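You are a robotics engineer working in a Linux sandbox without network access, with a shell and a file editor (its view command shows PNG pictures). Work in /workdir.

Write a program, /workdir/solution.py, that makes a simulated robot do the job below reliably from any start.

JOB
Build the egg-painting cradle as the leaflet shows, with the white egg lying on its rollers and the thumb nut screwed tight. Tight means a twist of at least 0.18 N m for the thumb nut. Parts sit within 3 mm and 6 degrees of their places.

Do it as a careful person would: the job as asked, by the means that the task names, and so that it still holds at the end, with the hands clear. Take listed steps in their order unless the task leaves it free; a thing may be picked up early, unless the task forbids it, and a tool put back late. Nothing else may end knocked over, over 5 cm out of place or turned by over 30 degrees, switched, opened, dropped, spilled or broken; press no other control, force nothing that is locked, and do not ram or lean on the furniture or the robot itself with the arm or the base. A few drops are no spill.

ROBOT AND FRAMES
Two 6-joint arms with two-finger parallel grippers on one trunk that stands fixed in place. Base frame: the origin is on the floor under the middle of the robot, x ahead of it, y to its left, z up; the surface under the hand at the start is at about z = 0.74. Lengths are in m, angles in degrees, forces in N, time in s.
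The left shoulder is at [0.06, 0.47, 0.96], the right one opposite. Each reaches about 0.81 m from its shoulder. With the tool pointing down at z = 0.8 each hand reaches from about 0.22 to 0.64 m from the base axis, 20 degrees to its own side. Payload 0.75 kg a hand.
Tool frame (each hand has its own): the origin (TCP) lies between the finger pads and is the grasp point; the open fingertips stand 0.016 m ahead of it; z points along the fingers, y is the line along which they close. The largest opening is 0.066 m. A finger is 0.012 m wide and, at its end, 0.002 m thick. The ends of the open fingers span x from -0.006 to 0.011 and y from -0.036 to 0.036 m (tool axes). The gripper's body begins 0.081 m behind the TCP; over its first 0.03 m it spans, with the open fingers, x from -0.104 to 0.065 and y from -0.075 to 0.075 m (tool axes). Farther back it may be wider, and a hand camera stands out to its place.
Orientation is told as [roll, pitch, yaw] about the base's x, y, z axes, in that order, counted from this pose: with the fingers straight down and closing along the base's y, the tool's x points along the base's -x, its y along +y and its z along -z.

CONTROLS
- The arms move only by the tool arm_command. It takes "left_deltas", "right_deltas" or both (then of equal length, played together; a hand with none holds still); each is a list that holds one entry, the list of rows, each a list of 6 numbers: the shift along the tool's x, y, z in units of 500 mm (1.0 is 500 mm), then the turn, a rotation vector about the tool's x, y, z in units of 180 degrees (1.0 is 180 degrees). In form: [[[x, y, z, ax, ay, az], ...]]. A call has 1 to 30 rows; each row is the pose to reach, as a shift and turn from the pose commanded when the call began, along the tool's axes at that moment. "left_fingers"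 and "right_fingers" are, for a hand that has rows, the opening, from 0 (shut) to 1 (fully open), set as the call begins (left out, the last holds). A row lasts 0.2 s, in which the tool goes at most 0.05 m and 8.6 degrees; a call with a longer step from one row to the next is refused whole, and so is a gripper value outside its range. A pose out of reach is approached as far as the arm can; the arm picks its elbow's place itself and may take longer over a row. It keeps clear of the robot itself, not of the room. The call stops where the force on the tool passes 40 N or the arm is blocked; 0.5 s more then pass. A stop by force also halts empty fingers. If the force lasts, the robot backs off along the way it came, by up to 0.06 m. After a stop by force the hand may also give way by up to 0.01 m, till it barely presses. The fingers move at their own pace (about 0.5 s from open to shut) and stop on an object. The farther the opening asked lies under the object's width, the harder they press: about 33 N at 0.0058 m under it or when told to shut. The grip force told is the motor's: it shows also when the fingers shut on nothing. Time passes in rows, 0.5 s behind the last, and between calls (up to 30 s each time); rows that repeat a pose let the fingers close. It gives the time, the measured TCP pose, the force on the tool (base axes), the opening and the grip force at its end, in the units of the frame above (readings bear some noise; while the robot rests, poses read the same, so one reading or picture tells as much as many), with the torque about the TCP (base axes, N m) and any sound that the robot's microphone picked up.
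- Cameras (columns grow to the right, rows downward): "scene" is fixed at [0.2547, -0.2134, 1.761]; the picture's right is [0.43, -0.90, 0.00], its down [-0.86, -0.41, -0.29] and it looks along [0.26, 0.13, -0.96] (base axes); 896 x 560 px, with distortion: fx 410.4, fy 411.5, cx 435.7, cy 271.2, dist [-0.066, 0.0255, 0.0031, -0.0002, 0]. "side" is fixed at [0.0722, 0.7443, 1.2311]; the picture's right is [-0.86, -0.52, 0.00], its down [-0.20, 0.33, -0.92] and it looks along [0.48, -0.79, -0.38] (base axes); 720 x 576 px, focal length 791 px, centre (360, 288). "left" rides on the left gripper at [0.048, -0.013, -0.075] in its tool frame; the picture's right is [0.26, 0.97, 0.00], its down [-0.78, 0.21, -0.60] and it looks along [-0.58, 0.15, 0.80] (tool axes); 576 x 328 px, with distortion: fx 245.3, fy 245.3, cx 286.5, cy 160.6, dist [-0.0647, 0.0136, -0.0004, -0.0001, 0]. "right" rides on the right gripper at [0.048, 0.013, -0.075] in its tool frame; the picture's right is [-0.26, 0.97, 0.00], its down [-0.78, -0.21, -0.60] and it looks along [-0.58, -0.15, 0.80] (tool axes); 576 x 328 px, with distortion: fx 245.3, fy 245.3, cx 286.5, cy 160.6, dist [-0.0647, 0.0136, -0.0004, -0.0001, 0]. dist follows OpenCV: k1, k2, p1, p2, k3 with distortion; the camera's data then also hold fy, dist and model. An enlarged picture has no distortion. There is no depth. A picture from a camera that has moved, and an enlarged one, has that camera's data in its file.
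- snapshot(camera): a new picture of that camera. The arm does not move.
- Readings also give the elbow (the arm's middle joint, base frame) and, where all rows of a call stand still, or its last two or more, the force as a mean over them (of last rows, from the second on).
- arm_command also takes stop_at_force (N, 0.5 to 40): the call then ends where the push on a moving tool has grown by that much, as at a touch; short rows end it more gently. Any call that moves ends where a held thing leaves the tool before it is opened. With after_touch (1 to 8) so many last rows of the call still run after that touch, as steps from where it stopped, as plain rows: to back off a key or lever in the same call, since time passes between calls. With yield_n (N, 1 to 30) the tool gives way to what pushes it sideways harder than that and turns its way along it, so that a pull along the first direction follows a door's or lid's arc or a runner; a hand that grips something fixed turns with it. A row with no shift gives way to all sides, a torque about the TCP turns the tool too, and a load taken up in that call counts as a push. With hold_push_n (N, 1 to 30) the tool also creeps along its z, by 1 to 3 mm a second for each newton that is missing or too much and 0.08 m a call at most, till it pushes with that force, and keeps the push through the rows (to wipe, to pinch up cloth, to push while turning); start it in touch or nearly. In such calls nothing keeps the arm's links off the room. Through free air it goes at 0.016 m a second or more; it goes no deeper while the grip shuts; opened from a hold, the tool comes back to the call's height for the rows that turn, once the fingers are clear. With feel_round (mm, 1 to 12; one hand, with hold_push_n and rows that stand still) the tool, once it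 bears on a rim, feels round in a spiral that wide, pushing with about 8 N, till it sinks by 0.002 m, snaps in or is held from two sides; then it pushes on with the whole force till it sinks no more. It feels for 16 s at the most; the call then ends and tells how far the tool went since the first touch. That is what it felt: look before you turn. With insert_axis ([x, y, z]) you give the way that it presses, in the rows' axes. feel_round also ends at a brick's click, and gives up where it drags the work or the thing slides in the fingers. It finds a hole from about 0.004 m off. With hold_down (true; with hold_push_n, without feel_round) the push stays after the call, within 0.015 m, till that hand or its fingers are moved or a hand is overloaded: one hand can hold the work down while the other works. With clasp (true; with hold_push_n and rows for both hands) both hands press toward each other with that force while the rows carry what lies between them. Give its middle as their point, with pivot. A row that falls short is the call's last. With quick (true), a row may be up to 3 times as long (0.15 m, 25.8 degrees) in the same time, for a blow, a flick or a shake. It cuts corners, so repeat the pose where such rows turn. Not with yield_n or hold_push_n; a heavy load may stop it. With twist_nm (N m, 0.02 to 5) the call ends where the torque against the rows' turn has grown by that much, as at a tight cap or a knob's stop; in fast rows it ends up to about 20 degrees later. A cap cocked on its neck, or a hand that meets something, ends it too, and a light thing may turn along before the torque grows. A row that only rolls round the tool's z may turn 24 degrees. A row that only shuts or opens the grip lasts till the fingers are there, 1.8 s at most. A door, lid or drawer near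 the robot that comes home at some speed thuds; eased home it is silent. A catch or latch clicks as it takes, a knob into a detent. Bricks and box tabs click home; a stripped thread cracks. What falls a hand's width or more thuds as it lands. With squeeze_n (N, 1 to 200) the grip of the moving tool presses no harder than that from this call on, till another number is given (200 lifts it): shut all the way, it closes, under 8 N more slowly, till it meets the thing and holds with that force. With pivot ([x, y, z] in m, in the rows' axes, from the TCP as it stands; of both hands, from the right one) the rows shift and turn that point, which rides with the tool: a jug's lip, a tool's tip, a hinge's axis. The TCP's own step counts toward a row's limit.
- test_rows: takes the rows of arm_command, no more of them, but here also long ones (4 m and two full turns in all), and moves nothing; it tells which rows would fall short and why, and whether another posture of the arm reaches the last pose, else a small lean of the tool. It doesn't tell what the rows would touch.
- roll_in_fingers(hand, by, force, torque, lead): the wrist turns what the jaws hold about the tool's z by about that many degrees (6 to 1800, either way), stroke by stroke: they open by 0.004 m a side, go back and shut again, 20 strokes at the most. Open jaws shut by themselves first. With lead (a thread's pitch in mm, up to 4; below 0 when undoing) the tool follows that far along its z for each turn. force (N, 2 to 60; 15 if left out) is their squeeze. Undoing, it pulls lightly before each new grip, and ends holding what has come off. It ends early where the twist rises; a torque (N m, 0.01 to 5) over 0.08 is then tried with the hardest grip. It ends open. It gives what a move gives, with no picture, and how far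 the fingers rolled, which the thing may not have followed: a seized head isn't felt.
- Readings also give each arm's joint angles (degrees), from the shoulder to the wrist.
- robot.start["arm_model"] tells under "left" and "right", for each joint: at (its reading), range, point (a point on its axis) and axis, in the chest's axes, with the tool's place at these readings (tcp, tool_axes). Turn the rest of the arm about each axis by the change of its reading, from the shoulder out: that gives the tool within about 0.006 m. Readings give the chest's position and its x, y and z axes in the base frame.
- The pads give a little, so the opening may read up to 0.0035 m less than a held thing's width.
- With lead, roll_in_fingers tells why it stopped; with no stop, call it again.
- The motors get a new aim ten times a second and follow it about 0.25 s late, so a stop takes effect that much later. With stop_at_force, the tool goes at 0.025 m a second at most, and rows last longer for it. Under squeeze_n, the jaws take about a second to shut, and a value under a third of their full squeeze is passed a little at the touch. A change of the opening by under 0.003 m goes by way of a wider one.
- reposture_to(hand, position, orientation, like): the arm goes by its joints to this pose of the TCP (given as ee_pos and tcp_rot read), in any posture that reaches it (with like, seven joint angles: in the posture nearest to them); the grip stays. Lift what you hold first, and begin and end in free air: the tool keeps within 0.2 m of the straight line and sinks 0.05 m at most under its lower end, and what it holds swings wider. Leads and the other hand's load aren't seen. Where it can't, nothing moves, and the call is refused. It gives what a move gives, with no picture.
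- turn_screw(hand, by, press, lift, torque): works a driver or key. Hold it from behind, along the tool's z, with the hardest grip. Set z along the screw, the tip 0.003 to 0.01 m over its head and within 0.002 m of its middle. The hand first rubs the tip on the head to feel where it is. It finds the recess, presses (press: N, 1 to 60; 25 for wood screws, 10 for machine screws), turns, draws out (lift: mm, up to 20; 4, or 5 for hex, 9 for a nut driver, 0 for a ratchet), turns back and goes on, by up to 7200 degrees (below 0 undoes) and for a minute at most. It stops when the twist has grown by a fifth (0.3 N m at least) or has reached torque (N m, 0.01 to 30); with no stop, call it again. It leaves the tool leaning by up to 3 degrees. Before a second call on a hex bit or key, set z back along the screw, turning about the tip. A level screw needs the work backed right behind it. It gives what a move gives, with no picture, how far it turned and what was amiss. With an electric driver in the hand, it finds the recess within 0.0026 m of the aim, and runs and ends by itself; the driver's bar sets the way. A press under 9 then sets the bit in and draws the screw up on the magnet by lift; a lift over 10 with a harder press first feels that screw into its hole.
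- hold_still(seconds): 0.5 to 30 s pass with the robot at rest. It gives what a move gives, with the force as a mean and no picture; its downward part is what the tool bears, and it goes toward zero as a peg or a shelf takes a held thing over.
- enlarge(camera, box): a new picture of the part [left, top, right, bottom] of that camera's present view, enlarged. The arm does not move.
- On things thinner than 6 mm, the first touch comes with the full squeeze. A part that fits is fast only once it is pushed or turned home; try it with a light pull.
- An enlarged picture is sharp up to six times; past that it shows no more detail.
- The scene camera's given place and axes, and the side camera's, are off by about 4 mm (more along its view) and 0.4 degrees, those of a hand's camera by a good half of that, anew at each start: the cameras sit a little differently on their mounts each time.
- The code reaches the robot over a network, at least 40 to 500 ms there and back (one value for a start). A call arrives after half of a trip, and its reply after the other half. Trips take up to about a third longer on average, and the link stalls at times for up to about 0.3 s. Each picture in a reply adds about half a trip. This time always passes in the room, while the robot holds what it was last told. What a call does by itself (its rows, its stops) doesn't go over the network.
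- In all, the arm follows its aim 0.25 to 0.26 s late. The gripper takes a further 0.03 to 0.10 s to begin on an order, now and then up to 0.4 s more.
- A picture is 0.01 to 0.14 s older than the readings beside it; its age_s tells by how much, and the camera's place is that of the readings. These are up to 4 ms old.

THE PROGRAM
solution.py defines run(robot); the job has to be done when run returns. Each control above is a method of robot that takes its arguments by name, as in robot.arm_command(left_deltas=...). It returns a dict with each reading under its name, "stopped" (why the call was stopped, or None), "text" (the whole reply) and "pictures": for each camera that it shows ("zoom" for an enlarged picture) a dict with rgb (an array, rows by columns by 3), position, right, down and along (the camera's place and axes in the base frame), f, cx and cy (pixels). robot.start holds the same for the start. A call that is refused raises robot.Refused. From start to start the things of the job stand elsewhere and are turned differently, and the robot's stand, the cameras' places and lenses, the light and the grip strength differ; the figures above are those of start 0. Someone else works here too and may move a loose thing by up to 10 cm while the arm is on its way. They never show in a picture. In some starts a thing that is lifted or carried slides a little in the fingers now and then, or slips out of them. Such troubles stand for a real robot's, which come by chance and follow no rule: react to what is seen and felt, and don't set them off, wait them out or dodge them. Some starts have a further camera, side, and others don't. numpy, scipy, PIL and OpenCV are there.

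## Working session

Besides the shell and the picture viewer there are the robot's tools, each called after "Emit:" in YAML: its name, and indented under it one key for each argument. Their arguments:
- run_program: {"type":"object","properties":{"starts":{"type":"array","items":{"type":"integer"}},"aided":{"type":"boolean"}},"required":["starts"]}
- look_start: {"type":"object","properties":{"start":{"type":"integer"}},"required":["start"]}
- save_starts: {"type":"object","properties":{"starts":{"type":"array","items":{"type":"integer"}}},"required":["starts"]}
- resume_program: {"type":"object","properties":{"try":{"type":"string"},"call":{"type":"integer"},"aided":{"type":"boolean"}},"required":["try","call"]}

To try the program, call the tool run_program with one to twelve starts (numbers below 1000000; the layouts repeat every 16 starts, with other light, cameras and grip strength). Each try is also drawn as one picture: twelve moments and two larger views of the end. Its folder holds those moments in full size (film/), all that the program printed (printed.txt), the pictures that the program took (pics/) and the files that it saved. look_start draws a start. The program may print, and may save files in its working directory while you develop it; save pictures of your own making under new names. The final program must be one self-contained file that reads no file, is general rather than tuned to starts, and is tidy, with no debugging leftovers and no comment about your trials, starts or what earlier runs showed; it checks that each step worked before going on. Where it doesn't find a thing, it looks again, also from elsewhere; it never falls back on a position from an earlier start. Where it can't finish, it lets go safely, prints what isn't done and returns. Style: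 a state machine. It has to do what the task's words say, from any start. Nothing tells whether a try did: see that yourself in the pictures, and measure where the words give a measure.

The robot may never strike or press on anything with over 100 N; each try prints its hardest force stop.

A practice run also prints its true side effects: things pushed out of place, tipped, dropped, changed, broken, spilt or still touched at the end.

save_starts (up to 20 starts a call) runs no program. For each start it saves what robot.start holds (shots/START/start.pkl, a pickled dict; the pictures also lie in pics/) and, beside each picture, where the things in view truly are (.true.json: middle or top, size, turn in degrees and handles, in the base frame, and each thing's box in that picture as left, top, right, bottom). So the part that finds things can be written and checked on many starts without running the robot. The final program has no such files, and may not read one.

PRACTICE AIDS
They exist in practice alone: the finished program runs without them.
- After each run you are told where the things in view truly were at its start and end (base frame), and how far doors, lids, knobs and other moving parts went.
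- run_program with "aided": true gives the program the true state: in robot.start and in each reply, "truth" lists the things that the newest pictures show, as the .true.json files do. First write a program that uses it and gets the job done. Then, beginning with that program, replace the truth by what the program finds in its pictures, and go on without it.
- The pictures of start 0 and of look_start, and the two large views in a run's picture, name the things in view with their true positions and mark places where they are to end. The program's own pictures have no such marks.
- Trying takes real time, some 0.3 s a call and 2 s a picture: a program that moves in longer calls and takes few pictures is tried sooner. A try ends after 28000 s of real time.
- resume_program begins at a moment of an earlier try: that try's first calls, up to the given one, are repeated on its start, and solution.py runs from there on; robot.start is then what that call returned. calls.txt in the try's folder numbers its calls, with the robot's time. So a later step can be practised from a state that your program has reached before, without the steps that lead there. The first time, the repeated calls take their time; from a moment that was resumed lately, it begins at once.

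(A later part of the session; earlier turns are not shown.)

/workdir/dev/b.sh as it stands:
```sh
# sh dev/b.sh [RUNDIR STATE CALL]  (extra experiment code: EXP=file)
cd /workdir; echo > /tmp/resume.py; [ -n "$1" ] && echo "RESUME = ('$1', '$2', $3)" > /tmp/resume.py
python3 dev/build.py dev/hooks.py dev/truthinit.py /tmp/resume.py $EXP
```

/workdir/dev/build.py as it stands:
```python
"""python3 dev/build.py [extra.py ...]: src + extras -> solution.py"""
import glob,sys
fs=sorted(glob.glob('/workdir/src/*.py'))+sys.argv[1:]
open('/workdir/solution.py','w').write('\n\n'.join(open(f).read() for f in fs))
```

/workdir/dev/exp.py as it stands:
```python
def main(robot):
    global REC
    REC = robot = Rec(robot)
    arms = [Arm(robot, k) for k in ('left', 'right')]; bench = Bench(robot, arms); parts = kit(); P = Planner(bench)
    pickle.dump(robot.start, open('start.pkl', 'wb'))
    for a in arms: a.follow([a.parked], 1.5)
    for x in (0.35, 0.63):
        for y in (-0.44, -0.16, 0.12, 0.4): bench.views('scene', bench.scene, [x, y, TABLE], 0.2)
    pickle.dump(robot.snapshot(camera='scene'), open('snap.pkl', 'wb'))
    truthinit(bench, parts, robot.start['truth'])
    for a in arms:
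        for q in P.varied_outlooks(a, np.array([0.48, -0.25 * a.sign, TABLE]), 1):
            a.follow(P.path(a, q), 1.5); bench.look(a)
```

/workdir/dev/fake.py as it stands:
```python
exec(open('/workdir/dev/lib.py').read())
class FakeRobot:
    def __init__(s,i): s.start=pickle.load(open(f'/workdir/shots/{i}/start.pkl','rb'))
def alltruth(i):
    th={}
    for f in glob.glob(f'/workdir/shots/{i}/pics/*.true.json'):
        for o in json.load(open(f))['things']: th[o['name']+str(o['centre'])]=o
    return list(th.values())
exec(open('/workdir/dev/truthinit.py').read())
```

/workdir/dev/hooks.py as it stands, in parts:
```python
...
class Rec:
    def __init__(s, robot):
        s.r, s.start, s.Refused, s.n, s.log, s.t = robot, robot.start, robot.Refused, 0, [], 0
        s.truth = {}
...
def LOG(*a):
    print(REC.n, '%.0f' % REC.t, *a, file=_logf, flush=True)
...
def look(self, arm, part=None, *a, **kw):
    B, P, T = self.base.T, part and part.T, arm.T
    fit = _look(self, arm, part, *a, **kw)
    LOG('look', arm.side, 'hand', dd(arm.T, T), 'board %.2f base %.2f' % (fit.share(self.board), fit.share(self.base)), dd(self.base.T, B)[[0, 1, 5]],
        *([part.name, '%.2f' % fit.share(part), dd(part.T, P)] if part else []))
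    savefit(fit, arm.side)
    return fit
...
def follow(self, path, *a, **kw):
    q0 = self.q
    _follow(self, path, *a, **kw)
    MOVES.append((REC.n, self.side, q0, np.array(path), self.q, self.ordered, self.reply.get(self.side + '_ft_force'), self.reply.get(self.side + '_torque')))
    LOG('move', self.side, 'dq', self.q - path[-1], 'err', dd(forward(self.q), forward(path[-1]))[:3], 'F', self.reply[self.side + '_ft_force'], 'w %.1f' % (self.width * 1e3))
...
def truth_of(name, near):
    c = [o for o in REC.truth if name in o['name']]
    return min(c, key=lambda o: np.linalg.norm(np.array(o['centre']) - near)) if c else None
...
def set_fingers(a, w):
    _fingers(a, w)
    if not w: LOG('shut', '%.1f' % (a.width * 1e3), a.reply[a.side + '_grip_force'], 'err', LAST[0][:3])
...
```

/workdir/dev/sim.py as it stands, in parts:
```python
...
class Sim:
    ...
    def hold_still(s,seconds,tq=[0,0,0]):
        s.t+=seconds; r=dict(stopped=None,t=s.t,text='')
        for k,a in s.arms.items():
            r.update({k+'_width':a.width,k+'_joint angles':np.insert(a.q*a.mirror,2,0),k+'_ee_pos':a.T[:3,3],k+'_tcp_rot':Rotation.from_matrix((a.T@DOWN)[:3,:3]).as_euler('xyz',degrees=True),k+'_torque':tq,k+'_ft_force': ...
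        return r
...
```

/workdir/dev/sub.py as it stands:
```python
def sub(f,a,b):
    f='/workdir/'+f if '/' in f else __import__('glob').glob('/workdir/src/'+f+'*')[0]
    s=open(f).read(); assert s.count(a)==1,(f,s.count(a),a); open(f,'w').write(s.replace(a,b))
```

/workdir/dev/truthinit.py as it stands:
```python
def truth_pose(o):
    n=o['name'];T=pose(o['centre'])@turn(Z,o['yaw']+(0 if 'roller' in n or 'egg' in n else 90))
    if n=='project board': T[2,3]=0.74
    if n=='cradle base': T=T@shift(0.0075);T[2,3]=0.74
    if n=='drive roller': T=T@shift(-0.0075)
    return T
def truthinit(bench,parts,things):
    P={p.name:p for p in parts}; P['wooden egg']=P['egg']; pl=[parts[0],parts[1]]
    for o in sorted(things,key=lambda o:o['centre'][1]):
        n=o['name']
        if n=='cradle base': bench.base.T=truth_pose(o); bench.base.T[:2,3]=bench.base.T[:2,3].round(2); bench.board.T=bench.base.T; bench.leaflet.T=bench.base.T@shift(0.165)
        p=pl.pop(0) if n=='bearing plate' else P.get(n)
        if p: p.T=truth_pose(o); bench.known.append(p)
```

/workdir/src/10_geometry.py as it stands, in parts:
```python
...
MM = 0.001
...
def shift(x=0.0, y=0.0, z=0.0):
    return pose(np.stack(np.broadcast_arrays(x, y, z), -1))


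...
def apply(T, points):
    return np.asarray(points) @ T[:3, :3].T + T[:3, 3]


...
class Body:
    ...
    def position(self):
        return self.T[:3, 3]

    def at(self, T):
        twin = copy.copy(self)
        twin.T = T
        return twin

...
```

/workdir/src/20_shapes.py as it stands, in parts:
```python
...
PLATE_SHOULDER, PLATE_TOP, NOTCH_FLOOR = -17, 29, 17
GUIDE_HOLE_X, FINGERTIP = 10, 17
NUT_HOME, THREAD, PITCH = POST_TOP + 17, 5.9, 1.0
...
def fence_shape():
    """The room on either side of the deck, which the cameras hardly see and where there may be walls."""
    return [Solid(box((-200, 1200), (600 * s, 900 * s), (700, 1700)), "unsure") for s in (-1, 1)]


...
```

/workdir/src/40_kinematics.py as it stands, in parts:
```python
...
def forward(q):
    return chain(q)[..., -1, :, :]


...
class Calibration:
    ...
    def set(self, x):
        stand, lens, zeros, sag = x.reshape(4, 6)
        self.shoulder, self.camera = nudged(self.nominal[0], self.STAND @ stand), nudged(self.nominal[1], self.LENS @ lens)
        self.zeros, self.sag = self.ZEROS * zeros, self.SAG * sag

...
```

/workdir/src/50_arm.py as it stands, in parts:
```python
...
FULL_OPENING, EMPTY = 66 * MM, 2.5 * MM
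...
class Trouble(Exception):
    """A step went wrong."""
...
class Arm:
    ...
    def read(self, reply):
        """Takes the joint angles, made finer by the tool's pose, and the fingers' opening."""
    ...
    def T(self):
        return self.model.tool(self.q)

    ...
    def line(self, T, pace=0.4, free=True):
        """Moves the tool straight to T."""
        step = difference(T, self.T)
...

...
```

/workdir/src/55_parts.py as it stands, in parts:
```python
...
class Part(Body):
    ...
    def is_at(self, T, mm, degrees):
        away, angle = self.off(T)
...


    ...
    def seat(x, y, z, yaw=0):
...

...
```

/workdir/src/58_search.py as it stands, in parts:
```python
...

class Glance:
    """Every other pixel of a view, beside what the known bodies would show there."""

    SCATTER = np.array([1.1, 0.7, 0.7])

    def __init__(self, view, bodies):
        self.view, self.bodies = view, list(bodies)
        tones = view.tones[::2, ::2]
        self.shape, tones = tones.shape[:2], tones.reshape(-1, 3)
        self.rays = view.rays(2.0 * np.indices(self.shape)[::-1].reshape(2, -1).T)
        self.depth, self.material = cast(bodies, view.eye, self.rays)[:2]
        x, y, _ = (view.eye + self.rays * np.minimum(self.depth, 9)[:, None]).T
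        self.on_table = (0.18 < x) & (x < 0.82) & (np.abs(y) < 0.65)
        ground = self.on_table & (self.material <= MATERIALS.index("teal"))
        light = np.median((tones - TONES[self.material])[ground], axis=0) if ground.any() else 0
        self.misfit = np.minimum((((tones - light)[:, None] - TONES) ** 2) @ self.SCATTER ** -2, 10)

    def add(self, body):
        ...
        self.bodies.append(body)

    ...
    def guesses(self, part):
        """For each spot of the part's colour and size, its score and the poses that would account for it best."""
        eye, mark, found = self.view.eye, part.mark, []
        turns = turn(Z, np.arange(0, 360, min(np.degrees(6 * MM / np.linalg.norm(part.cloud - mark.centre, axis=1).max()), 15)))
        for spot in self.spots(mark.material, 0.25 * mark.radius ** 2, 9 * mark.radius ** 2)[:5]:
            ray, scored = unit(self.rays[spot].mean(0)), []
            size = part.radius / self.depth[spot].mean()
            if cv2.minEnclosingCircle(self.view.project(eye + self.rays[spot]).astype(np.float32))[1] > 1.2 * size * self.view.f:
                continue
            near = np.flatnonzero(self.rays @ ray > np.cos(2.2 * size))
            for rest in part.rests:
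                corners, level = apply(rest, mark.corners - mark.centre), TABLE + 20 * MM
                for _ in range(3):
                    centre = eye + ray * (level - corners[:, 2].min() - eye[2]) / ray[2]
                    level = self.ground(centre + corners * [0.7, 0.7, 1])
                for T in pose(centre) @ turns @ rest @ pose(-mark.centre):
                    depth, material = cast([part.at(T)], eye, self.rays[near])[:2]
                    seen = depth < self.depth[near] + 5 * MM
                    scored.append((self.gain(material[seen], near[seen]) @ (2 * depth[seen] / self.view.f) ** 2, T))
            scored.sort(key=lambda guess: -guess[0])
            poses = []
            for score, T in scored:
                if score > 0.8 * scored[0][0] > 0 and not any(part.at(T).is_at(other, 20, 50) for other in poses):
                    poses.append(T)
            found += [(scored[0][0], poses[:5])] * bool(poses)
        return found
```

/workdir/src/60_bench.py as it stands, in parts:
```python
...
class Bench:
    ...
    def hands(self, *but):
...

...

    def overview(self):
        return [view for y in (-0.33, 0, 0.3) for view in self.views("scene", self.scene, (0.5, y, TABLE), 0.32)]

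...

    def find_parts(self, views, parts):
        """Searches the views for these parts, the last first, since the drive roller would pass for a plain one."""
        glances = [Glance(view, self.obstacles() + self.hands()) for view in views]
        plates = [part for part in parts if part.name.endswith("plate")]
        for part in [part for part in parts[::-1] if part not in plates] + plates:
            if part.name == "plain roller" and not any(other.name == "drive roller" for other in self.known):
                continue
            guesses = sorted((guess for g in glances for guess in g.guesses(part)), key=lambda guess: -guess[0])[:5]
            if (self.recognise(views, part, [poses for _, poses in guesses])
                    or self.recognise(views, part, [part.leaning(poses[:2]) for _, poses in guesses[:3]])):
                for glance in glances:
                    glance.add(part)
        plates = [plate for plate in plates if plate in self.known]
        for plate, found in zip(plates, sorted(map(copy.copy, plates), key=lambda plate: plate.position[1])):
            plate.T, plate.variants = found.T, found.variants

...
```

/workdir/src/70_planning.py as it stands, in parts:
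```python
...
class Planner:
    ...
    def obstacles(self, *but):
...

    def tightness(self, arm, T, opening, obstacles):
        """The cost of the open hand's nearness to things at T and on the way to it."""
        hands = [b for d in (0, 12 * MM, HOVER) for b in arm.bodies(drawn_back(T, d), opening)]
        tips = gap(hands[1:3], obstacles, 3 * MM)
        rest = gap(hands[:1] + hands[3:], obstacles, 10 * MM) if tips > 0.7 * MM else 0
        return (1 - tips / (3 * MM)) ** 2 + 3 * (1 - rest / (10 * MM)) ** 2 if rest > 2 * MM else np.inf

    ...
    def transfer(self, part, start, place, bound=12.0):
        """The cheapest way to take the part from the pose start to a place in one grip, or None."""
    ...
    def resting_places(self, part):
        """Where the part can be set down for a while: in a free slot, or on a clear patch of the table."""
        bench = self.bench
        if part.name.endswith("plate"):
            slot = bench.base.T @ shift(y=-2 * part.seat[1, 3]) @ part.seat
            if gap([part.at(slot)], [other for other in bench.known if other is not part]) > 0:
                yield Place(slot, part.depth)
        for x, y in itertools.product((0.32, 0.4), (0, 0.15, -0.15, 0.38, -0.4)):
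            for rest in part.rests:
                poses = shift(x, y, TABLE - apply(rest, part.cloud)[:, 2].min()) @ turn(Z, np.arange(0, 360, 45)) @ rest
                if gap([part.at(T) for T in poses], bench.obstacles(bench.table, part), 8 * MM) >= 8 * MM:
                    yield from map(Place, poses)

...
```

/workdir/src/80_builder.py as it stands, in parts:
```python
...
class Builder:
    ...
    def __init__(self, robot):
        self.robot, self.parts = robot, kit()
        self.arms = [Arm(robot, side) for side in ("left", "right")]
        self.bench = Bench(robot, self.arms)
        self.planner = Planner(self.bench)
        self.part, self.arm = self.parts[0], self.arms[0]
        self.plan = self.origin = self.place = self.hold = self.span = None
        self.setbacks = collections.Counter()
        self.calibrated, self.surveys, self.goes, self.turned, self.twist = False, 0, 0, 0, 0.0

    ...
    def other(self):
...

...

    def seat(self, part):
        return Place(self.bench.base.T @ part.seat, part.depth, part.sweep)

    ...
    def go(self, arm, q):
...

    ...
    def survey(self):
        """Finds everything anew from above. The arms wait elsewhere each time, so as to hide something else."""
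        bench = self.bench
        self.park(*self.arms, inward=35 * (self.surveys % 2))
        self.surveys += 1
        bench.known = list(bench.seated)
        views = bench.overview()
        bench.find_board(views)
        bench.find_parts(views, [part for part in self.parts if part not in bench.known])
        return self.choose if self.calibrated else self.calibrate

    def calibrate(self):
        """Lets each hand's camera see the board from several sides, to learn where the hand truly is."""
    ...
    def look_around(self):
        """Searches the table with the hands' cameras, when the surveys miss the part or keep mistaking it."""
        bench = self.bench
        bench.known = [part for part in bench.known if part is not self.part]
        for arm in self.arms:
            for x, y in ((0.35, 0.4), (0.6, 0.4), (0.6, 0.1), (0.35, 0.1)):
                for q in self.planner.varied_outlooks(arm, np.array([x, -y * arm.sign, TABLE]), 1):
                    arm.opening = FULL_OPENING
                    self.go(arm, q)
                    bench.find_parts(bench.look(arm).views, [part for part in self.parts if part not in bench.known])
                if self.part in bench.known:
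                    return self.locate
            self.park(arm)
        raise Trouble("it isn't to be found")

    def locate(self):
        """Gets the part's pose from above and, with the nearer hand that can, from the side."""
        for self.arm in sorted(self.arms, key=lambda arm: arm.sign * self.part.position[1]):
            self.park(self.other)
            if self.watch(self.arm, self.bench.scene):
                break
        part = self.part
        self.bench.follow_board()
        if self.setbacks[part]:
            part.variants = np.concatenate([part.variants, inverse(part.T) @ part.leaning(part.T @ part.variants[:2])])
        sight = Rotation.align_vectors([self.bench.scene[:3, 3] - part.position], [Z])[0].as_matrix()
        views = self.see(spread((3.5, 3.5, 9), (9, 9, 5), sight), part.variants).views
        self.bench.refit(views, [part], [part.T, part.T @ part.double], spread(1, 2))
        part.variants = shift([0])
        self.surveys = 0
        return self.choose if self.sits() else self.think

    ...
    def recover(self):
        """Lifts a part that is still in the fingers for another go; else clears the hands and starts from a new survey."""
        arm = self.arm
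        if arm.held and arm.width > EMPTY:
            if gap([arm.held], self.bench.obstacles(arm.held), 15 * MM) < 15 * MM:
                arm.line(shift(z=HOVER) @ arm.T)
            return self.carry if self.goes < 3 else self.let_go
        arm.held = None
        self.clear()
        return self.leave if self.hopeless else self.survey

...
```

```bash
cd /workdir && cat > dev/scatter.py <<'E'
import pickle,glob,re,sys,numpy as np
exec(open('/workdir/dev/lib.py').read())
np.set_printoptions(precision=1,suppress=True,linewidth=200)
for d in sorted(sum([glob.glob('/workdir/runs/%s_start*'%r) for r in sys.argv[1:]],[])):
    MOVES=pickle.load(open(d+'/log.pkl','rb'))[2]
    st=[(int(l.split()[0]),l.split()[3],' '.join(l.split()[4:-4])) for l in open(d+'/log.txt') if ' STATE ' in l]
    out={}
    for (a,s,p),(b,_,_) in zip(st,st[1:]):
        if s=='enter':
            out.setdefault(p,[]).extend(m for m in MOVES if a<m[0]<=b)
    row=[]
    for p,ms in out.items():
        rubs=[m for m in ms if len(m[3]) in(5,6)]; fr=[m for m in ms if len(m[3]) not in (5,6)]
        e=np.array([(forward(m[4])-forward(m[3][-1]))[:3,3] for m in fr])*1e3
        row.append('%s:%s el%.0f n%d xy%.1f z%.1f'%(p[:2]+p.split()[-1][0],ms[0][1][0],ms[0][4][2],len(rubs),np.sqrt((e[:,:2]**2).sum(1).mean()),np.sqrt((e[:,2]**2).mean())))
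    print(d.split('/')[-1][:3]+d.split('start')[-1].rjust(4),' | '.join(row))
E
OPENBLAS_NUM_THREADS=1 python3 dev/scatter.py 024 026 029; sed -n 1,60p src/40_kinematics.py
```

```text
024  64 rip:l el51 n1 xy1.0 z1.8 | lep:l el71 n1 xy0.6 z1.2 | plr:r el54 n1 xy1.1 z2.0 | drr:r el62 n2 xy0.9 z1.5 | ege:l el67 n0 xy1.0 z1.1 | peg:r el41 n3 xy0.9 z1.9 | thn:r el37 n2 xy0.9 z2.6
024  67 rip:l el67 n1 xy0.4 z1.1 | lep:l el77 n1 xy1.0 z1.8 | plr:r el54 n1 xy1.1 z1.7 | drr:r el55 n1 xy1.5 z2.1 | ege:l el67 n0 xy1.2 z1.5 | peg:r el49 n4 xy1.3 z2.3 | thn:r el47 n1 xy1.2 z1.9
024  71 rip:l el51 n3 xy1.2 z1.4 | lep:l el69 n1 xy0.8 z1.9 | plr:r el58 n1 xy1.0 z1.9 | drr:l el62 n1 xy1.1 z1.9 | ege:l el66 n0 xy1.3 z0.4 | peg:r el40 n2 xy1.4 z4.0 | thn:r el47 n1 xy1.4 z3.2
024  72 rip:l el72 n2 xy1.0 z1.3 | lep:l el71 n1 xy1.1 z1.0 | plr:r el62 n2 xy1.3 z1.6 | drr:r el63 n4 xy1.0 z1.3 | ege:l el48 n0 xy1.0 z2.4 | peg:r el58 n1 xy1.7 z1.1 | thn:r el65 n1 xy1.0 z0.7
024  73 rip:l el63 n2 xy1.5 z1.7 | lep:l el76 n1 xy0.9 z0.4 | plr:r el53 n1 xy0.7 z1.9 | drr:r el55 n1 xy0.9 z1.5 | ege:l el74 n0 xy0.9 z0.5 | peg:r el47 n1 xy0.4 z1.1 | thn:l el64 n1 xy1.1 z1.8
024  75 rip:l el78 n1 xy1.1 z1.1 | lep:l el49 n2 xy1.0 z1.7 | plr:r el61 n1 xy1.1 z0.8 | drr:r el61 n1 xy1.7 z1.7 | ege:l el79 n0 xy1.1 z1.5 | peg:r el68 n1 xy0.8 z2.4 | thn:r el61 n1 xy0.3 z1.2
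026  81 rip:l el54 n1 xy1.0 z1.5 | lep:l el68 n1 xy0.9 z1.4 | plr:r el55 n1 xy1.1 z1.0 | drr:r el49 n2 xy1.5 z2.9 | ege:l el67 n0 xy0.9 z1.8 | peg:r el42 n2 xy1.1 z2.9 | thn:l el53 n1 xy0.6 z1.2
026  84 rip:l el56 n1 xy0.8 z1.3 | lep:l el68 n1 xy1.0 z0.6 | plr:r el54 n1 xy1.6 z2.3 | drr:r el60 n1 xy0.9 z1.7 | ege:l el69 n0 xy1.0 z1.0 | peg:r el40 n1 xy1.1 z2.6 | thn:r el47 n1 xy0.9 z3.7
026  86 rip:l el62 n4 xy1.4 z2.4 | lep:l el63 n1 xy1.3 z1.4 | plr:r el75 n2 xy1.3 z1.1 | drr:r el65 n1 xy1.0 z1.4 | ege:r el49 n0 xy0.3 z2.1 | peg:r el76 n1 xy1.1 z1.5 | thn:r el72 n1 xy1.5 z2.6
026  90 rip:l el65 n1 xy0.8 z1.6 | lep:l el79 n1 xy0.8 z1.0 | plr:r el52 n1 xy1.3 z1.3 | drr:r el51 n1 xy0.8 z1.4 | ege:l el64 n0 xy1.1 z1.6 | peg:r el45 n1 xy0.8 z1.9 | thn:l el69 n1 xy1.3 z1.4
026  92 rip:l el104 n1 xy0.9 z1.2 | lep:l el60 n1 xy0.9 z1.4 | plr:r el53 n1 xy1.0 z2.0 | drr:r el64 n1 xy0.7 z0.9 | ege:r el55 n0 xy0.6 z0.7 | peg:r el40 n1 xy0.6 z2.3 | thn:r el43 n1 xy0.6 z2.6
026  93 rip:l el54 n1 xy1.2 z2.6 | lep:l el71 n1 xy0.9 z1.1 | plr:r el51 n1 xy1.0 z1.5 | drr:l el56 n2 xy1.4 z1.7 | ege:l el64 n0 xy1.1 z0.6 | peg:r el44 n2 xy0.8 z2.1 | thn:l el57 n1 xy1.1 z1.9
026  94 rip:l el74 n3 xy1.3 z2.3 | lep:l el70 n1 xy0.8 z0.9 | plr:r el65 n1 xy1.1 z0.6 | drr:r el66 n1 xy1.4 z1.1 | ege:l el57 n0 xy1.6 z0.6 | peg:r el64 n4 xy1.2 z2.1 | thn:r el67 n1 xy1.2 z1.8
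026  95 rip:l el104 n1 xy1.2 z1.5 | lep:l el59 n1 xy0.5 z0.7 | plr:r el55 n1 xy0.8 z1.9 | drr:r el57 n1 xy1.0 z1.5 | ege:r el65 n0 xy1.2 z0.9 | peg:r el54 n1 xy0.8 z0.9 | thn:r el52 n1 xy1.0 z1.0
029 112 rip:l el51 n1 xy0.9 z2.1 | lep:l el69 n1 xy0.6 z1.2 | plr:r el55 n1 xy1.5 z1.8 | drr:r el54 n1 xy1.0 z2.7 | ege:l el65 n0 xy0.4 z1.0 | peg:r el42 n1 xy1.1 z2.3 | thn:r el47 n1 xy0.9 z1.9
029 114 rip:l el64 n1 xy0.6 z2.3 | lep:l el78 n1 xy0.8 z1.5 | plr:r el52 n1 xy1.5 z2.5 | drr:r el53 n1 xy0.9 z1.5 | ege:l el64 n0 xy0.9 z1.4 | peg:r el46 n12 xy1.1 z2.7 | thn:r el52 n1 xy1.2 z2.5
029 117 rip:l el63 n2 xy0.7 z1.0 | lep:l el63 n1 xy0.9 z1.2 | plr:r el74 n1 xy0.8 z1.9
029 120 rip:l el70 n2 xy0.8 z1.2 | lep:l el67 n1 xy0.9 z1.4 | plr:r el62 n1 xy0.8 z0.8 | drr:r el63 n1 xy0.7 z0.6 | ege:l el52 n0 xy0.8 z2.4 | peg:r el55 n1 xy0.8 z1.6 | thn:r el64 n1 xy0.7 z1.2
029 123 rip:l el83 n1 xy0.9 z1.3 | lep:l el60 n1 xy1.2 z2.0 | plr:r el61 n1 xy1.6 z3.1 | drr:r el62 n1 xy1.1 z1.6 | ege:l el83 n0 xy0.9 z1.1 | peg:r el68 n1 xy0.5 z1.0 | thn:r el63 n1 xy1.0 z1.0
029 124 rip:l el99 n1 xy0.8 z1.4 | lep:l el60 n1 xy1.1 z2.1 | plr:r el54 n1 xy1.0 z2.4 | drr:r el63 n1 xy1.2 z1.5 | ege:r el57 n0 xy2.6 z3.8 | peg:r el42 n4 xy1.1 z2.4 | thn:r el41 n1 xy1.0 z2.7
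# ---------------------------------------------------------------- an arm's kinematics (degrees)

JOINT_AXES = np.array([Z, Y, Y, Z, Y, Z])
ELBOW_SET, UPPER_ARM, FOREARM, HAND = 0.05955, 0.3, 0.3, 0.1997
LINKS = shift([0, ELBOW_SET, 0, 0, 0, 0], 0, [0, UPPER_ARM, FOREARM, 0, 0, HAND])


def chain(q):
    """The frames at the links' ends, counted from the shoulder. The last is the tool's."""
    frames = [np.eye(4)]
    for axis, angle, link in zip(JOINT_AXES, np.moveaxis(q, -1, 0), LINKS):
        frames.append(frames[-1] @ turn(axis, angle) @ link)
    return np.stack(frames[1:], -3)


def forward(q):
    return chain(q)[..., -1, :, :]


def jacobian(q):
    """For each joint, the tool's step for one radian."""
    frames = chain(q)
    axes = np.einsum("...jab,jb->...ja", frames[..., :3, :3], JOINT_AXES)
    arms = frames[..., -1:, :3, 3] - (frames @ inverse(LINKS))[..., :3, 3]
    return np.concatenate([np.cross(axes, arms), axes], -1)


def levers(q):
    """The lever that a weight at the tool has on each joint."""
    return -jacobian(q)[..., 2]


def backward(T):
    """The joints for a tool pose, elbow up. Out of reach, the arm is stretched."""
    wrist = T[..., :3, 3] - HAND * T[..., :3, 2]
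    upper, lean = np.hypot(ELBOW_SET, UPPER_ARM), np.arctan2(ELBOW_SET, UPPER_ARM)
    bend = np.arccos(np.clip(((wrist ** 2).sum(-1) - upper ** 2 - FOREARM ** 2) / (2 * upper * FOREARM), -1, 1))
    x, y, z = np.moveaxis(wrist, -1, 0)
    rise = np.arctan2(FOREARM * np.sin(bend), upper + FOREARM * np.cos(bend))
    waist, shoulder, elbow = np.degrees([np.arctan2(y, x), np.arctan2(np.hypot(x, y), z) - rise - lean, bend + lean])
    M = turn(Y, -shoulder - elbow) @ turn(Z, -waist) @ T
    hand = np.degrees([np.arctan2(M[..., 1, 2], M[..., 0, 2]), np.arccos(np.clip(M[..., 2, 2], -1, 1)),
                       np.arctan2(M[..., 2, 1], -M[..., 2, 0])])
    return np.stack([waist, shoulder, elbow, *hand], -1)


class Calibration:
    """Where an arm's tool and camera truly are at given joint readings, learnt from that camera's views."""

    STAND, LENS, MISFIT = spread(7, 0.5), spread(2, 0.25), spread(0.4, 0.08)
    ZEROS, SAG = np.array([0.7, 0.5, 0.5, 3.0, 2.0, 3.0]), np.array([0, 0.4, 0.5, 0.6, 0.6, 0])

    def __init__(self, shoulder, camera):
        self.nominal = shoulder, camera
        self.sightings = []
        self.x, self.covariance = np.zeros(24), np.eye(24)
        self.set(self.x)

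    def set(self, x):
        stand, lens, zeros, sag = x.reshape(4, 6)
```

```bash
cd /workdir && grep "found\|refit" runs/029_start117/log.txt | sed 's/  */ /g' | cut -c1-260 | awk '$1<=262' | grep -v "plate 0" | head -40; cat dev/survtest.py; cat dev/hooks.py | sed -n 52,140p
```

```text
5 9 found [492.2 -70.9 740. ] ('thumb nut', [385.0, -326.0, 754.0]) ('pen guide', [437.0, -232.0, 751.0]) ('egg', [581.0, 191.0, 767.0]) ('drive roller', [586.0, -366.0, 751.0]) ('right plate', [541.0, 85.0, 771.0]) ('left plate', [543.0, 145.0, 777.0])
250 494 TROUBLE it isn't to be found
253 494 found [490.7 -70.8 740. ] ('thumb nut', [385.0, -326.0, 753.0]) ('pen guide', [437.0, -232.0, 750.0]) ('egg', [578.0, 191.0, 771.0]) ('drive roller', [586.0, -366.0, 751.0]) ('plain roller', [468.0, -339.0, 758.0])
261 508 refit plain roller 0.63/0/757.0 0.62/0/757.0 0.61/0/757.0 0.57/0/757.1 0.57/0/757.1 0.57/0/757.1 0.26/30/750.2
261 508 refit plain roller 0.64/0/757.1 0.62/0/757.1
exec(open('/workdir/dev/surv.py').read())
import time,warnings
for i in map(int,sys.argv[1:]):
    r=TileRobot(i); arms=[Arm(r,s) for s in('left','right')]
    for a in arms: a.read([l[3] for l in r.log if l[1]=='arm_command'][1])
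    b=Bench(r,arms); parts=kit(); t=time.time(); v=b.overview(); b.find_board(v); b.find_parts(v,parts); dt=time.time()-t
    b2=Bench(r,arms); tp=kit(); truthinit(b2,tp,r.start['truth']); out=[]
    for p,q in zip(parts,tp):
        if p not in b.known: out.append('MISSING '+p.name); continue
        if q not in b2.known: out.append('?'); continue
        d,a=p.at(b2.board.T@inverse(b.board.T)@p.T).off(q.T); out.append('%.0f,%.0f/%.0f'%(np.linalg.norm(d[:2])*1e3,d[2]*1e3,a))
    print(i,'%.0fs'%dt,*out,flush=True)
def truth_of(name, near):
    c = [o for o in REC.truth if name in o['name']]
    return min(c, key=lambda o: np.linalg.norm(np.array(o['centre']) - near)) if c else None
def state_of(B):
    bench, parts = B.bench, B.parts
    return dict(watcher=bench.watcher and bench.watcher.side, scene=bench.scene, board=bench.board.T, base=bench.base.T, leaflet=bench.leaflet.T, parts=[(p.T, p.variants, B.setbacks[p]) for p in parts],
                known=[parts.index(p) for p in bench.known], seated=[parts.index(p) for p in bench.seated],
                arms=[dict(ordered=a.ordered, opening=a.opening, model=dict(vars(a.model)), q=a.q, width=a.width, held=a.held and parts.index(a.held)) for a in bench.arms],
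                plain={k: v for k, v in vars(B).items() if isinstance(v, (int, float, np.ndarray, np.number))}, part=parts.index(B.part), arm=B.arms.index(B.arm),
                origin=B.origin and tuple(B.origin), place=B.place and tuple(B.place), plan=B.plan and (B.arms.index(B.plan.arm), tuple(B.plan.grip), B.plan.pick, tuple(B.plan.place)))
def restore(B, s):
    bench, parts = B.bench, B.parts
    bench.scene, bench.board.T, bench.base.T, bench.leaflet.T = s['scene'], s['board'], s['base'], s['leaflet']
    bench.watcher = {a.side: a for a in bench.arms}.get(s['watcher'])
    for p, t in zip(parts, s['parts']): p.T, p.variants, B.setbacks[p] = t
    bench.known[:] = [parts[i] for i in s['known']]; bench.seated[:] = [parts[i] for i in s['seated']]
    for a, d in zip(bench.arms, s['arms']):
        d = dict(d); vars(a.model).update(d.pop('model')); vars(a).update(d); a.held = None if a.held is None else parts[a.held]
    vars(B).update(s['plain']); B.part, B.arm = parts[s['part']], B.arms[s['arm']]
    B.origin, B.place = (s[k] and Place(*s[k]) for k in ('origin', 'place')); p = s['plan']
    B.plan = p and Plan(0, B.arms[p[0]], Grip(*p[1]), p[2], Place(*p[3]))
def _wrap(name):
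    f = getattr(Builder, name)
    def state(B):
        if name in ('choose', 'steady', 'tighten', 'recover', 'enter', 'approach', 'inspect', 'survey', 'carry'):
            pickle.dump(state_of(B), open('%s%d.pkl' % (name, REC.n + REC.first), 'wb'))
        LOG('STATE', name, B.part.name, 'cpu %.0f wall %.0f' % (time.process_time(), time.time() - T0))
        try: nxt = f(B)
        except (Trouble, REC.Refused) as t: LOG('TROUBLE', t); raise
        if name == 'think': LOG('plan', '%.2f' % B.plan.cost, B.plan.arm.side, B.plan.arm.model.joints(B.plan.pick).round(), 'w %.0f' % (B.plan.grip.width * 1e3), B.plan.grip.T[:3, 2], (B.plan.place.T[:3, 3] * 1e3).round())
        if name == 'survey': LOG('found', (B.bench.base.position * 1e3).round(1), *[(p.name, (p.position * 1e3).round().tolist()) for p in B.bench.known if p not in B.bench.seated])
        if name == 'steady': LOG('screwing', B.arm.side, B.hold[:3, 2], B.arm.q.round(), B.other.reply[B.other.side + '_ft_force'])
        if name == 'inspect': LOG('final', *['%s %.1f' % (p.off(B.seat(p).T)[0] * 1e3, p.off(B.seat(p).T)[1]) for p in B.parts])
        return nxt
    setattr(Builder, name, state)
for _n in 'survey calibrate choose look_around locate think approach grip carry enter lower release steady tighten inspect recover let_go leave'.split(): _wrap(_n)
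_see = Builder.see
def see(B, *a, **kw):
    fit = _see(B, *a, **kw); o = truth_of(B.part.name.split()[-1], B.part.position); e = B.part.off(B.seat(B.part).T)
    LOG('off', e[0] * 1e3, '%.1f' % e[1], 'w %.1f' % (B.arm.width * 1e3), *(['vs truth', (B.part.position - truth_pose(o)[:3, 3]) * 1e3, round(heading(B.part.T[:3, 0]) - o['yaw'])] if o else []))
    return fit
Builder.see = see
_stroke = Builder.stroke
def stroke(B, *a):
    t = _stroke(B, *a); o = truth_of('nut', B.part.position)
    LOG('stroke', B.turned, np.array(t), 'drift', (B.part.T - B.origin.T)[:3, 3] * 1e3, '%.1f' % heading(B.bench.base.T[:3, 0]), *([o['centre'], o['yaw']] if o else []))
    return t
Builder.stroke = stroke
_fingers = Arm.set_fingers
def set_fingers(a, w):
    _fingers(a, w)
    if not w: LOG('shut', '%.1f' % (a.width * 1e3), a.reply[a.side + '_grip_force'], 'err', LAST[0][:3])
Arm.set_fingers = set_fingers
_settle, LAST, T0 = Arm.settle, [None], time.time()
def settle(a, T, *r):
    out = _settle(a, T, *r); LAST[0] = dd(a.T, T); return out
Arm.settle = settle
RESUME = None
def run(robot):
    global REC
    REC = robot = Rec(robot); REC.first = 0; now = robot.start
    if RESUME: robot.start = pickle.load(open('/workdir/runs/%s/start.pkl' % RESUME[0], 'rb')); REC.first = RESUME[2]
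    pickle.dump(robot.start, open('start.pkl', 'wb'))
    B = Builder(robot)
    if RESUME:
        restore(B, pickle.load(open('/workdir/runs/%s/%s%d.pkl' % RESUME, 'rb')))
        for a in B.arms: a.reply = now
        def first(): del B.survey; return getattr(B, RESUME[1])
        B.survey = first
    if 'tweak' in globals(): tweak(B)
    try: B.run()
    finally: dump()
_refit = Bench.refit
def refit(s, views, bodies, poses, *a):
    r = _refit(s, views, bodies, poses, *a)
    if 1 < len(poses) < 9 and bodies[0] in s.known: LOG('refit', bodies[0].name, *['%.2f/%.0f/%.1f' % (sh, bodies[0].off(T)[1], T[2, 3] * 1e3) for sh, T in r])
    return r
Bench.refit = refit
```

```bash
cd /workdir && cat dev/exp_drop.py; cat dev/drops.py; cat dev/surv.py; for s in 112 114 120 123 124; do echo $s $(grep "STATE \(locate\|carry\) egg" runs/029_start$s/log.txt | cut -d' ' -f1,4); done
```

```text
def tweak(B):
    rng=np.random.default_rng(int(abs(B.robot.start['left_ee_pos'][0])*1e5)+int(B.robot.start['pictures']['scene']['rgb'].sum())%1000); go=B.go
    done={p for p in B.parts if rng.random()>(0.45 if 'plate' in p.name else 0.8)}
    def drop_go(arm,q):
        if arm.held and arm.held not in done:
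            done.add(arm.held); f=min(rng.uniform(0.05,1.1),1); held=arm.held
            path=np.array([arm.q]+list(B.planner.path(arm,q))); mid=path[1]+(path[2]-path[1])*f if len(path)>2 else path[0]+(path[1]-path[0])*f
            arm.follow(list(path[1:]) if f==1 else list(path[1:2]) * (len(path)>2)+[mid],0.8)
            arm.set_fingers(arm.width+12*MM); B.robot.hold_still(seconds=1); LOG('DROPPED',held.name,round(f,2),held.position*1e3)
            arm.line(shift(z=0.03)@arm.T); arm.set_fingers(0)
            raise Trouble('DROP')
        go(arm,q)
    B.go=drop_go
    B.steady=B.leave
"""python3 dev/drops.py PART N SEED : planner on random dropped poses"""
exec(open('/workdir/dev/fake.py').read())
import time
np.set_printoptions(precision=0,suppress=True)
K,N=int(sys.argv[1]),int(sys.argv[2]); rng=np.random.default_rng(int(sys.argv[3])); ok=0; T0=time.time(); worst=0
for n in range(N):
    L=int(rng.integers(16)); r=FakeRobot(L); arms=[Arm(r,s) for s in('left','right')]; b=Bench(r,arms); parts=kit(); th=alltruth(L)
    if glob.glob(f'/workdir/runs/018_start{L+16}'): th=pickle.load(open(f'/workdir/runs/018_start{L+16}/start.pkl','rb'))['truth']
    truthinit(b,parts,th); b.leaflet.T=shift(.01)@b.leaflet.T; P=Planner(b)
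    for p in parts[:K]: p.T=b.base.T@p.seat; b.seated.append(p)
    p=parts[K]; k=rng.choice(len(p.rests),p={5:[.03,.6,.05,.27,.05],4:[.25,.25,.1,.4],3:[.6,.1,.3],1:[1]}[len(p.rests)]); rest=p.rests[k]
    while True:
        x,y,yaw=rng.uniform(-.22,.15),rng.uniform(-.35,.35),rng.uniform(0,360)
        h=.026 if -.06<x<.01 and abs(y)<.08 else .006 if abs(x)<.125 and abs(y)<.285 else 0
        p.T=b.board.T@shift(x,y,h-apply(rest,p.cloud)[:,2].min())@turn(Z,yaw)@rest
        if gap([p],b.obstacles(p))>-.0005: break
    seat=Place(b.base.T@p.seat,p.depth,p.sweep); chain_=[]
    for _ in range(4):
        t=time.time(); plan=P.transfer(p,p.T,seat)
        if plan: ok+=1; chain_.append('S%.1f'%plan.cost); break
        plan=P.relay(p,seat) or hasattr(P,'dragging') and P.dragging(p,seat); worst=max(worst,time.time()-t)
        if not plan: break
        chain_.append('w%.0f/%.1f'%(plan.grip.width*1e3,plan.cost)); p.T=plan.place.T
    if not chain_ or chain_[-1][0]!='S' or len(chain_)>2: print('L',L,'rest',k,np.array([x,y])*1e3,round(yaw),*chain_,flush=True)
print(p.name,ok,'of',N,'%.0f s, worst %.0f'%(time.time()-T0,worst))
"""offline stand-in for the robot: enlarge() is made from the tiles of run 018"""
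exec(open('/workdir/dev/lib.py').read())
exec(open('/workdir/dev/truthinit.py').read())
STARTS=[17,18,19,20,21,22,23,25,26,27,28,31]
class TileRobot:
    def __init__(s,i):
        d=f'/workdir/runs/018_start{i}'; s.start=pickle.load(open(d+'/start.pkl','rb'))
        s.pics=[loadpic(f) for f in sorted(glob.glob(d+'/pics/*zoom.png'))]
        s.log,s.looks,s.moves=pickle.load(open(d+'/log.pkl','rb'))
        snap=pickle.load(open(d+'/snap.pkl','rb')); p=dict(snap['pictures']['scene'])
        s.truth=list({o['name']+str(o['centre']):o for r in [s.start,snap]+[l[3] for l in s.log] for o in r.get('truth') or []}.values())
        K=np.array([[p['f'],0,p['cx']-.5],[0,p['fy'],p['cy']-.5],[0,0,1]]); K2=K.copy(); K2[1,1]=p['f']
        p['rgb']=cv2.undistort(p['rgb'],K,np.array(p['dist'],float),None,K2); s.whole=p; s.K=K; s.dist=np.array(p['dist'],float)
    def enlarge(s,camera,box):
        c=cv2.undistortPoints(np.array([[[box[0],box[1]]],[[box[2],box[3]]]],float),s.K,s.dist)[:,0]
        f=min(np.array([896,563])/(c[1]-c[0])); cx,cy=np.array([448,281.5])-f*c.mean(0)
        out=np.zeros((563,896,3),np.uint8)
        for p in [s.whole]+sorted(s.pics[:8],key=lambda p:-np.hypot((448-p['cx'])/p['f']-c.mean(0)[0],(281.5-p['cy'])/p['f']-c.mean(0)[1])):
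            k=f/p['f']; A=np.array([[k,0,cx-.5-k*(p['cx']-.5)],[0,k,cy-.5-k*(p['cy']-.5)]])
            if k<0.45: continue
            m=cv2.warpAffine(np.ones(p['rgb'].shape[:2],np.float32),A,(896,563))>0.99
            out[m]=cv2.warpAffine(p['rgb'],A,(896,563),flags=cv2.INTER_CUBIC,borderMode=cv2.BORDER_REPLICATE)[m]
        return {'pictures':{'zoom':dict(rgb=out,f=f,cx=cx,cy=cy)}}
112 323 locate 344 carry
114 282 locate 301 carry
120 334 locate 354 carry
123 347 locate 365 carry 397 locate 416 carry
124 345 locate 367 carry
```

```bash
cd /workdir && cat > /tmp/e.py <<'E'
exec(open('/workdir/dev/sub.py').read())
sub('58', '''    """Every other pixel of a view, beside what the known bodies would show there."""
''', '''    """Every other pixel of a view, beside what the known bodies would show there. The table counts so far to each side."""
''')
sub('58', "def __init__(self, view, bodies):", "def __init__(self, view, bodies, side=NEAR_SIDE):")
sub('58', "(np.abs(y) < 0.65)", "(np.abs(y) < side)")
sub('58', '''class Glance:''', '''NEAR_SIDE, FAR_SIDE = 0.65, 0.95


class Glance:''')
sub('58', '''                if score > 0.8 * scored[0][0] > 0 and not any(part.at(T).is_at(other, 20, 50) for other in poses):
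''', '''                resting_alike = [other for other in poses if np.allclose(other[2, :3], T[2, :3])]
                if score > 0.8 * scored[0][0] > 0 and not any(part.at(T).is_at(other, 20, 50) for other in resting_alike):
''')
sub('60', '''    def overview(self):
        return [view for y in (-0.33, 0, 0.3) for view in''', '''    def overview(self, middles=(-0.33, 0, 0.3)):
        return [view for y in middles for view in''')
sub('60', "def find_parts(self, views, parts):", "def find_parts(self, views, parts, side=NEAR_SIDE):")
sub('60', "Glance(view, self.obstacles() + self.hands()) for", "Glance(view, self.obstacles() + self.hands(), side) for")
sub('80', '''        bench.find_parts(views, [part for part in self.parts if part not in bench.known])
        return self.choose if''', '''        bench.find_parts(views, [part for part in self.parts if part not in bench.known])
        if self.part in self.lost and self.part not in bench.known:
            bench.find_parts(bench.overview((-0.62, 0.62)), [self.part], FAR_SIDE)
        return self.choose if''')
sub('80', '''        bench = self.bench
        bench.known = [part for part in bench.known if part is not self.part]
        for arm in self.arms:
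            for x, y in ((0.35, 0.4), (0.6, 0.4), (0.6, 0.1), (0.35, 0.1)):
''', '''        bench, far = self.bench, self.part in self.lost
        bench.known = [part for part in bench.known if part is not self.part]
        for arm in self.arms:
            for x, y in [(0.35, 0.4)] + [(0.35, 0.68), (0.6, 0.68)] * far + [(0.6, 0.4), (0.6, 0.1), (0.35, 0.1)]:
''')
sub('80', '''                    bench.find_parts(bench.look(arm).views, [part for part in self.parts if part not in bench.known])
''', '''                    missing = [self.part] if far else [part for part in self.parts if part not in bench.known]
                    bench.find_parts(bench.look(arm).views, missing, FAR_SIDE if far else NEAR_SIDE)
''')
sub('80', "        self.setbacks = collections.Counter()\n", "        self.setbacks, self.lost = collections.Counter(), set()\n")
sub('80', '''            return self.carry if self.goes < 3 else self.let_go
        arm.held = None
''', '''            return self.carry if self.goes < 3 else self.let_go
        self.lost.add(arm.held)
        arm.held = None
''')
sub('80', '''        part = self.part
        self.plan = self.planner.transfer(part, part.T, self.seat(part))
''', '''        part = self.part
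        self.planner.make_room(part)
        self.plan = self.planner.transfer(part, part.T, self.seat(part))
''')
sub('70', '''    def tightness(self''', '''    def make_room(self, part):
        """Moves a fence out as far as a part has rolled, since there can be no wall before that."""
        for fence, side in zip(self.fences, (-1, 1)):
            beyond = (side * apply(part.T, part.cloud)[:, 1]).max() - FENCE * MM
            fence.T = shift(y=side * max(beyond, side * fence.position[1]))

    def tightness(self''')
sub('20', "(600 * s, 900 * s)", "(FENCE * s, 900 * s)")
sub('20', "GUIDE_HOLE_X, FINGERTIP = 10, 17", "GUIDE_HOLE_X, FINGERTIP, FENCE = 10, 17, 600")
E
python3 /tmp/e.py
cat > dev/exp_drop.py <<'E'
def tweak(B):
    rng=np.random.default_rng(int(time.time())); go=B.go
    left={p:DROPS.get(p.name.split()[-1],0) for p in B.parts}
    def drop_go(arm,q):
        if arm.held and left[arm.held]>rng.random():
            held=arm.held; left[held]-=1; f=min(rng.uniform(0.05,1.15),1); B.setbacks[held]=0
            path=np.array([arm.q]+list(B.planner.path(arm,q))); u=f*(len(path)-1); k=min(int(u),len(path)-2)
            arm.follow(list(path[1:k+1])+[path[k]+(u-k)*(path[k+1]-path[k])],0.8)
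            arm.set_fingers(min(arm.width+8*MM,FULL_OPENING)); LOG('DROPPED',held.name,round(f,2),held.position*1e3)
            for dt in (0.5,1,3):
                B.robot.hold_still(seconds=dt); B.robot.snapshot(camera='scene'); o=truth_of('wooden egg' if held.name=='egg' else held.name.replace('right','bearing').replace('left','bearing'),held.position)
                LOG('DROPPED at',o and (o['centre'],o['yaw']))
            arm.line(shift(z=0.05)@arm.T); arm.set_fingers(0)
            raise Trouble('DROP')
        go(arm,q)
    B.go=drop_go
    choose=B.choose
    def ch():
        nxt=choose()
        return B.leave if B.part.name==STOP or len(B.bench.seated)==7 else nxt
    B.choose=ch
E
sed -n 1,200p src/10_geometry.py | grep -n "class Body" -A32; ls runs/029_start117/*.pkl | tail -32 | xargs -n1 basename | tr '\n' ' '; grep -n "def state_of" -A1 dev/hooks.py | head -2; sed -i "s/    vars(B).update(s\['plain'\]);/    B.lost = {parts[i] for i in s.get('lost', [])}; vars(B).update(s['plain']);/; s/known=\[parts.index(p) for p in bench.known\],/known=[parts.index(p) for p in bench.known], lost=[parts.index(p) for p in B.lost if p],/" dev/hooks.py; sh dev/b.sh 029_start117 recover 333
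```

```text
141:class Body:
142-    """A rigid thing: its solids and where it is believed to be."""
143-
144-    def __init__(self, name, solids, T=np.eye(4)):
145-        self.name, self.solids, self.T = name, solids, T
146-        points = np.vstack([s.corners for s in solids] + [s.points for s in solids])
147-        self.cloud = points[np.unique(np.round(points / (3 * MM)), axis=0, return_index=True)[1]]
148-        self.middle, self.half = (points.max(0) + points.min(0)) / 2, np.ptp(points, axis=0) / 2
149-        self.radius = np.linalg.norm(points - self.middle, axis=1).max()
150-
151-    @property
152-    def position(self):
153-        return self.T[:3, 3]
154-
155-    def at(self, T):
156-        twin = copy.copy(self)
157-        twin.T = T
158-        return twin
159-
160-    def telling(self, doubt):
161-        """The part of a spread of its pose that makes a difference."""
162-        return doubt
163-
164-    def distance(self, other, most):
165-        """How near the other's edges come to this body, if nearer than most."""
166-        T = inverse(self.T) @ other.T
167-        if (np.abs(apply(T, other.middle) - self.middle) > self.half + other.radius + most).any():
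168-            return most
169-        points = apply(T, other.cloud)
170-        points = points[(np.abs(points - self.middle) < self.half + most).all(1)]
171-        return min(s.distance(points).min(initial=most) for s in self.solids) if len(points) else most
172-
173-
choose491.pkl choose520.pkl choose551.pkl choose580.pkl enter133.pkl enter193.pkl enter282.pkl enter75.pkl log.pkl recover250.pkl recover333.pkl recover366.pkl recover397.pkl recover426.pkl recover457.pkl recover486.pkl recover517.pkl recover546.pkl recover577.pkl recover606.pkl start.pkl survey0.pkl survey250.pkl survey336.pkl survey366.pkl survey397.pkl survey426.pkl survey457.pkl survey486.pkl survey517.pkl survey546.pkl survey577.pkl 55:def state_of(B):
56-    bench, parts = B.bench, B.parts
```

```bash
cd /workdir && cat > /tmp/e.py <<'E'
exec(open('/workdir/dev/sub.py').read())
sub('80', '''        bench.find_parts(views, [part for part in self.parts if part not in bench.known])
        if self.part in self.lost and self.part not in bench.known:
            bench.find_parts(bench.overview((-0.62, 0.62)), [self.part], FAR_SIDE)
''', '''        bench.find_parts(views, self.missing)
        if self.astray:
            bench.find_parts(bench.overview((-0.62, 0.62)), self.missing, FAR_SIDE)
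''')
sub('80', '''        bench, far = self.bench, self.part in self.lost
        bench.known = [part for part in bench.known if part is not self.part]
''', '''        bench = self.bench
        bench.known = [part for part in bench.known if part is not self.part]
''')
sub('80', "(0.6, 0.68)] * far", "(0.6, 0.68)] * self.astray")
sub('80', '''                    missing = [self.part] if far else [part for part in self.parts if part not in bench.known]
                    bench.find_parts(bench.look(arm).views, missing, FAR_SIDE if far else NEAR_SIDE)
''', '''                    bench.find_parts(bench.look(arm).views, self.missing, FAR_SIDE if self.astray else NEAR_SIDE)
''')
sub('80', "        self.setbacks, self.lost = collections.Counter(), set()\n", "        self.setbacks = collections.Counter()\n")
sub('80', "        self.lost.add(arm.held)\n", "")
sub('80', '''    def seat(self, part):''', '''    @property
    def missing(self):
        return [part for part in self.parts if part not in self.bench.known]

    @property
    def astray(self):
        """Whether the part is missing after a mishap, so that it may have rolled far."""
        return self.setbacks[self.part] > 0 and self.part in self.missing

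    def seat(self, part):''')
E
python3 /tmp/e.py; sed -i "s/B.lost = {parts\[i\] for i in s.get('lost', \[\])}; //; s/ lost=\[parts.index(p) for p in B.lost if p\],//" dev/hooks.py; grep -c lost dev/hooks.py; (echo "DROPS={'egg':6}; STOP='pen guide'"; cat dev/exp_drop.py) > /tmp/exp.py; EXP=/tmp/exp.py sh dev/b.sh 029_start117 recover 333
```

```text
0
```

Emit:
resume_program:
  try: "029_start117"
  call: 333
  aided: true

```text
start 117: the program ran to its end; ended at 1195 s after 263 calls; force stops 0; side effects: none; picture: runs/030_start117/film.png
truly, at the start (base frame, m): bearing plate middle [0.54, 0.145, 0.777], turned -90.0 degrees; bearing plate middle [0.54, 0.085, 0.777], turned -90.0 degrees; plain roller middle [0.465, -0.338, 0.757], turned 120.0 degrees; drive roller middle [0.59, -0.363, 0.751], turned 16.0 degrees; wooden egg middle [0.577, 0.191, 0.768], turned 167.0 degrees; pen guide middle [0.435, -0.23, 0.751], turned -90.0 degrees; thumb nut middle [0.383, -0.323, 0.753], turned -20.0 degrees; cradle base middle [0.483, -0.07, 0.815], turned -90.0 degrees; project board middle [0.49, -0.07, 0.754], turned -90.0 degrees; egg cradle leaflet middle [0.734, -0.023, 0.873], turned -90.0 degrees
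truly, at the end (base frame, m): bearing plate middle [0.473, -0.02, 0.784], turned -90.0 degrees; bearing plate middle [0.474, -0.12, 0.784], turned -90.0 degrees; plain roller middle [0.49, -0.069, 0.804], turned -90.0 degrees; drive roller middle [0.457, -0.077, 0.804], turned -90.0 degrees; wooden egg middle [0.474, -0.069, 0.83], turned -91.0 degrees; pen guide middle [0.435, -0.23, 0.751], turned -90.0 degrees; thumb nut middle [0.383, -0.323, 0.753], turned -20.0 degrees; egg-shaped soap middle [0.42, 0.59, 0.749], turned -170.0 degrees
egg: DROP
egg: DROP
egg: DROP
egg: DROP
egg: DROP
Not done: the pen guide isn't in its place; the thumb nut isn't in its place; the thumb nut isn't tight
```

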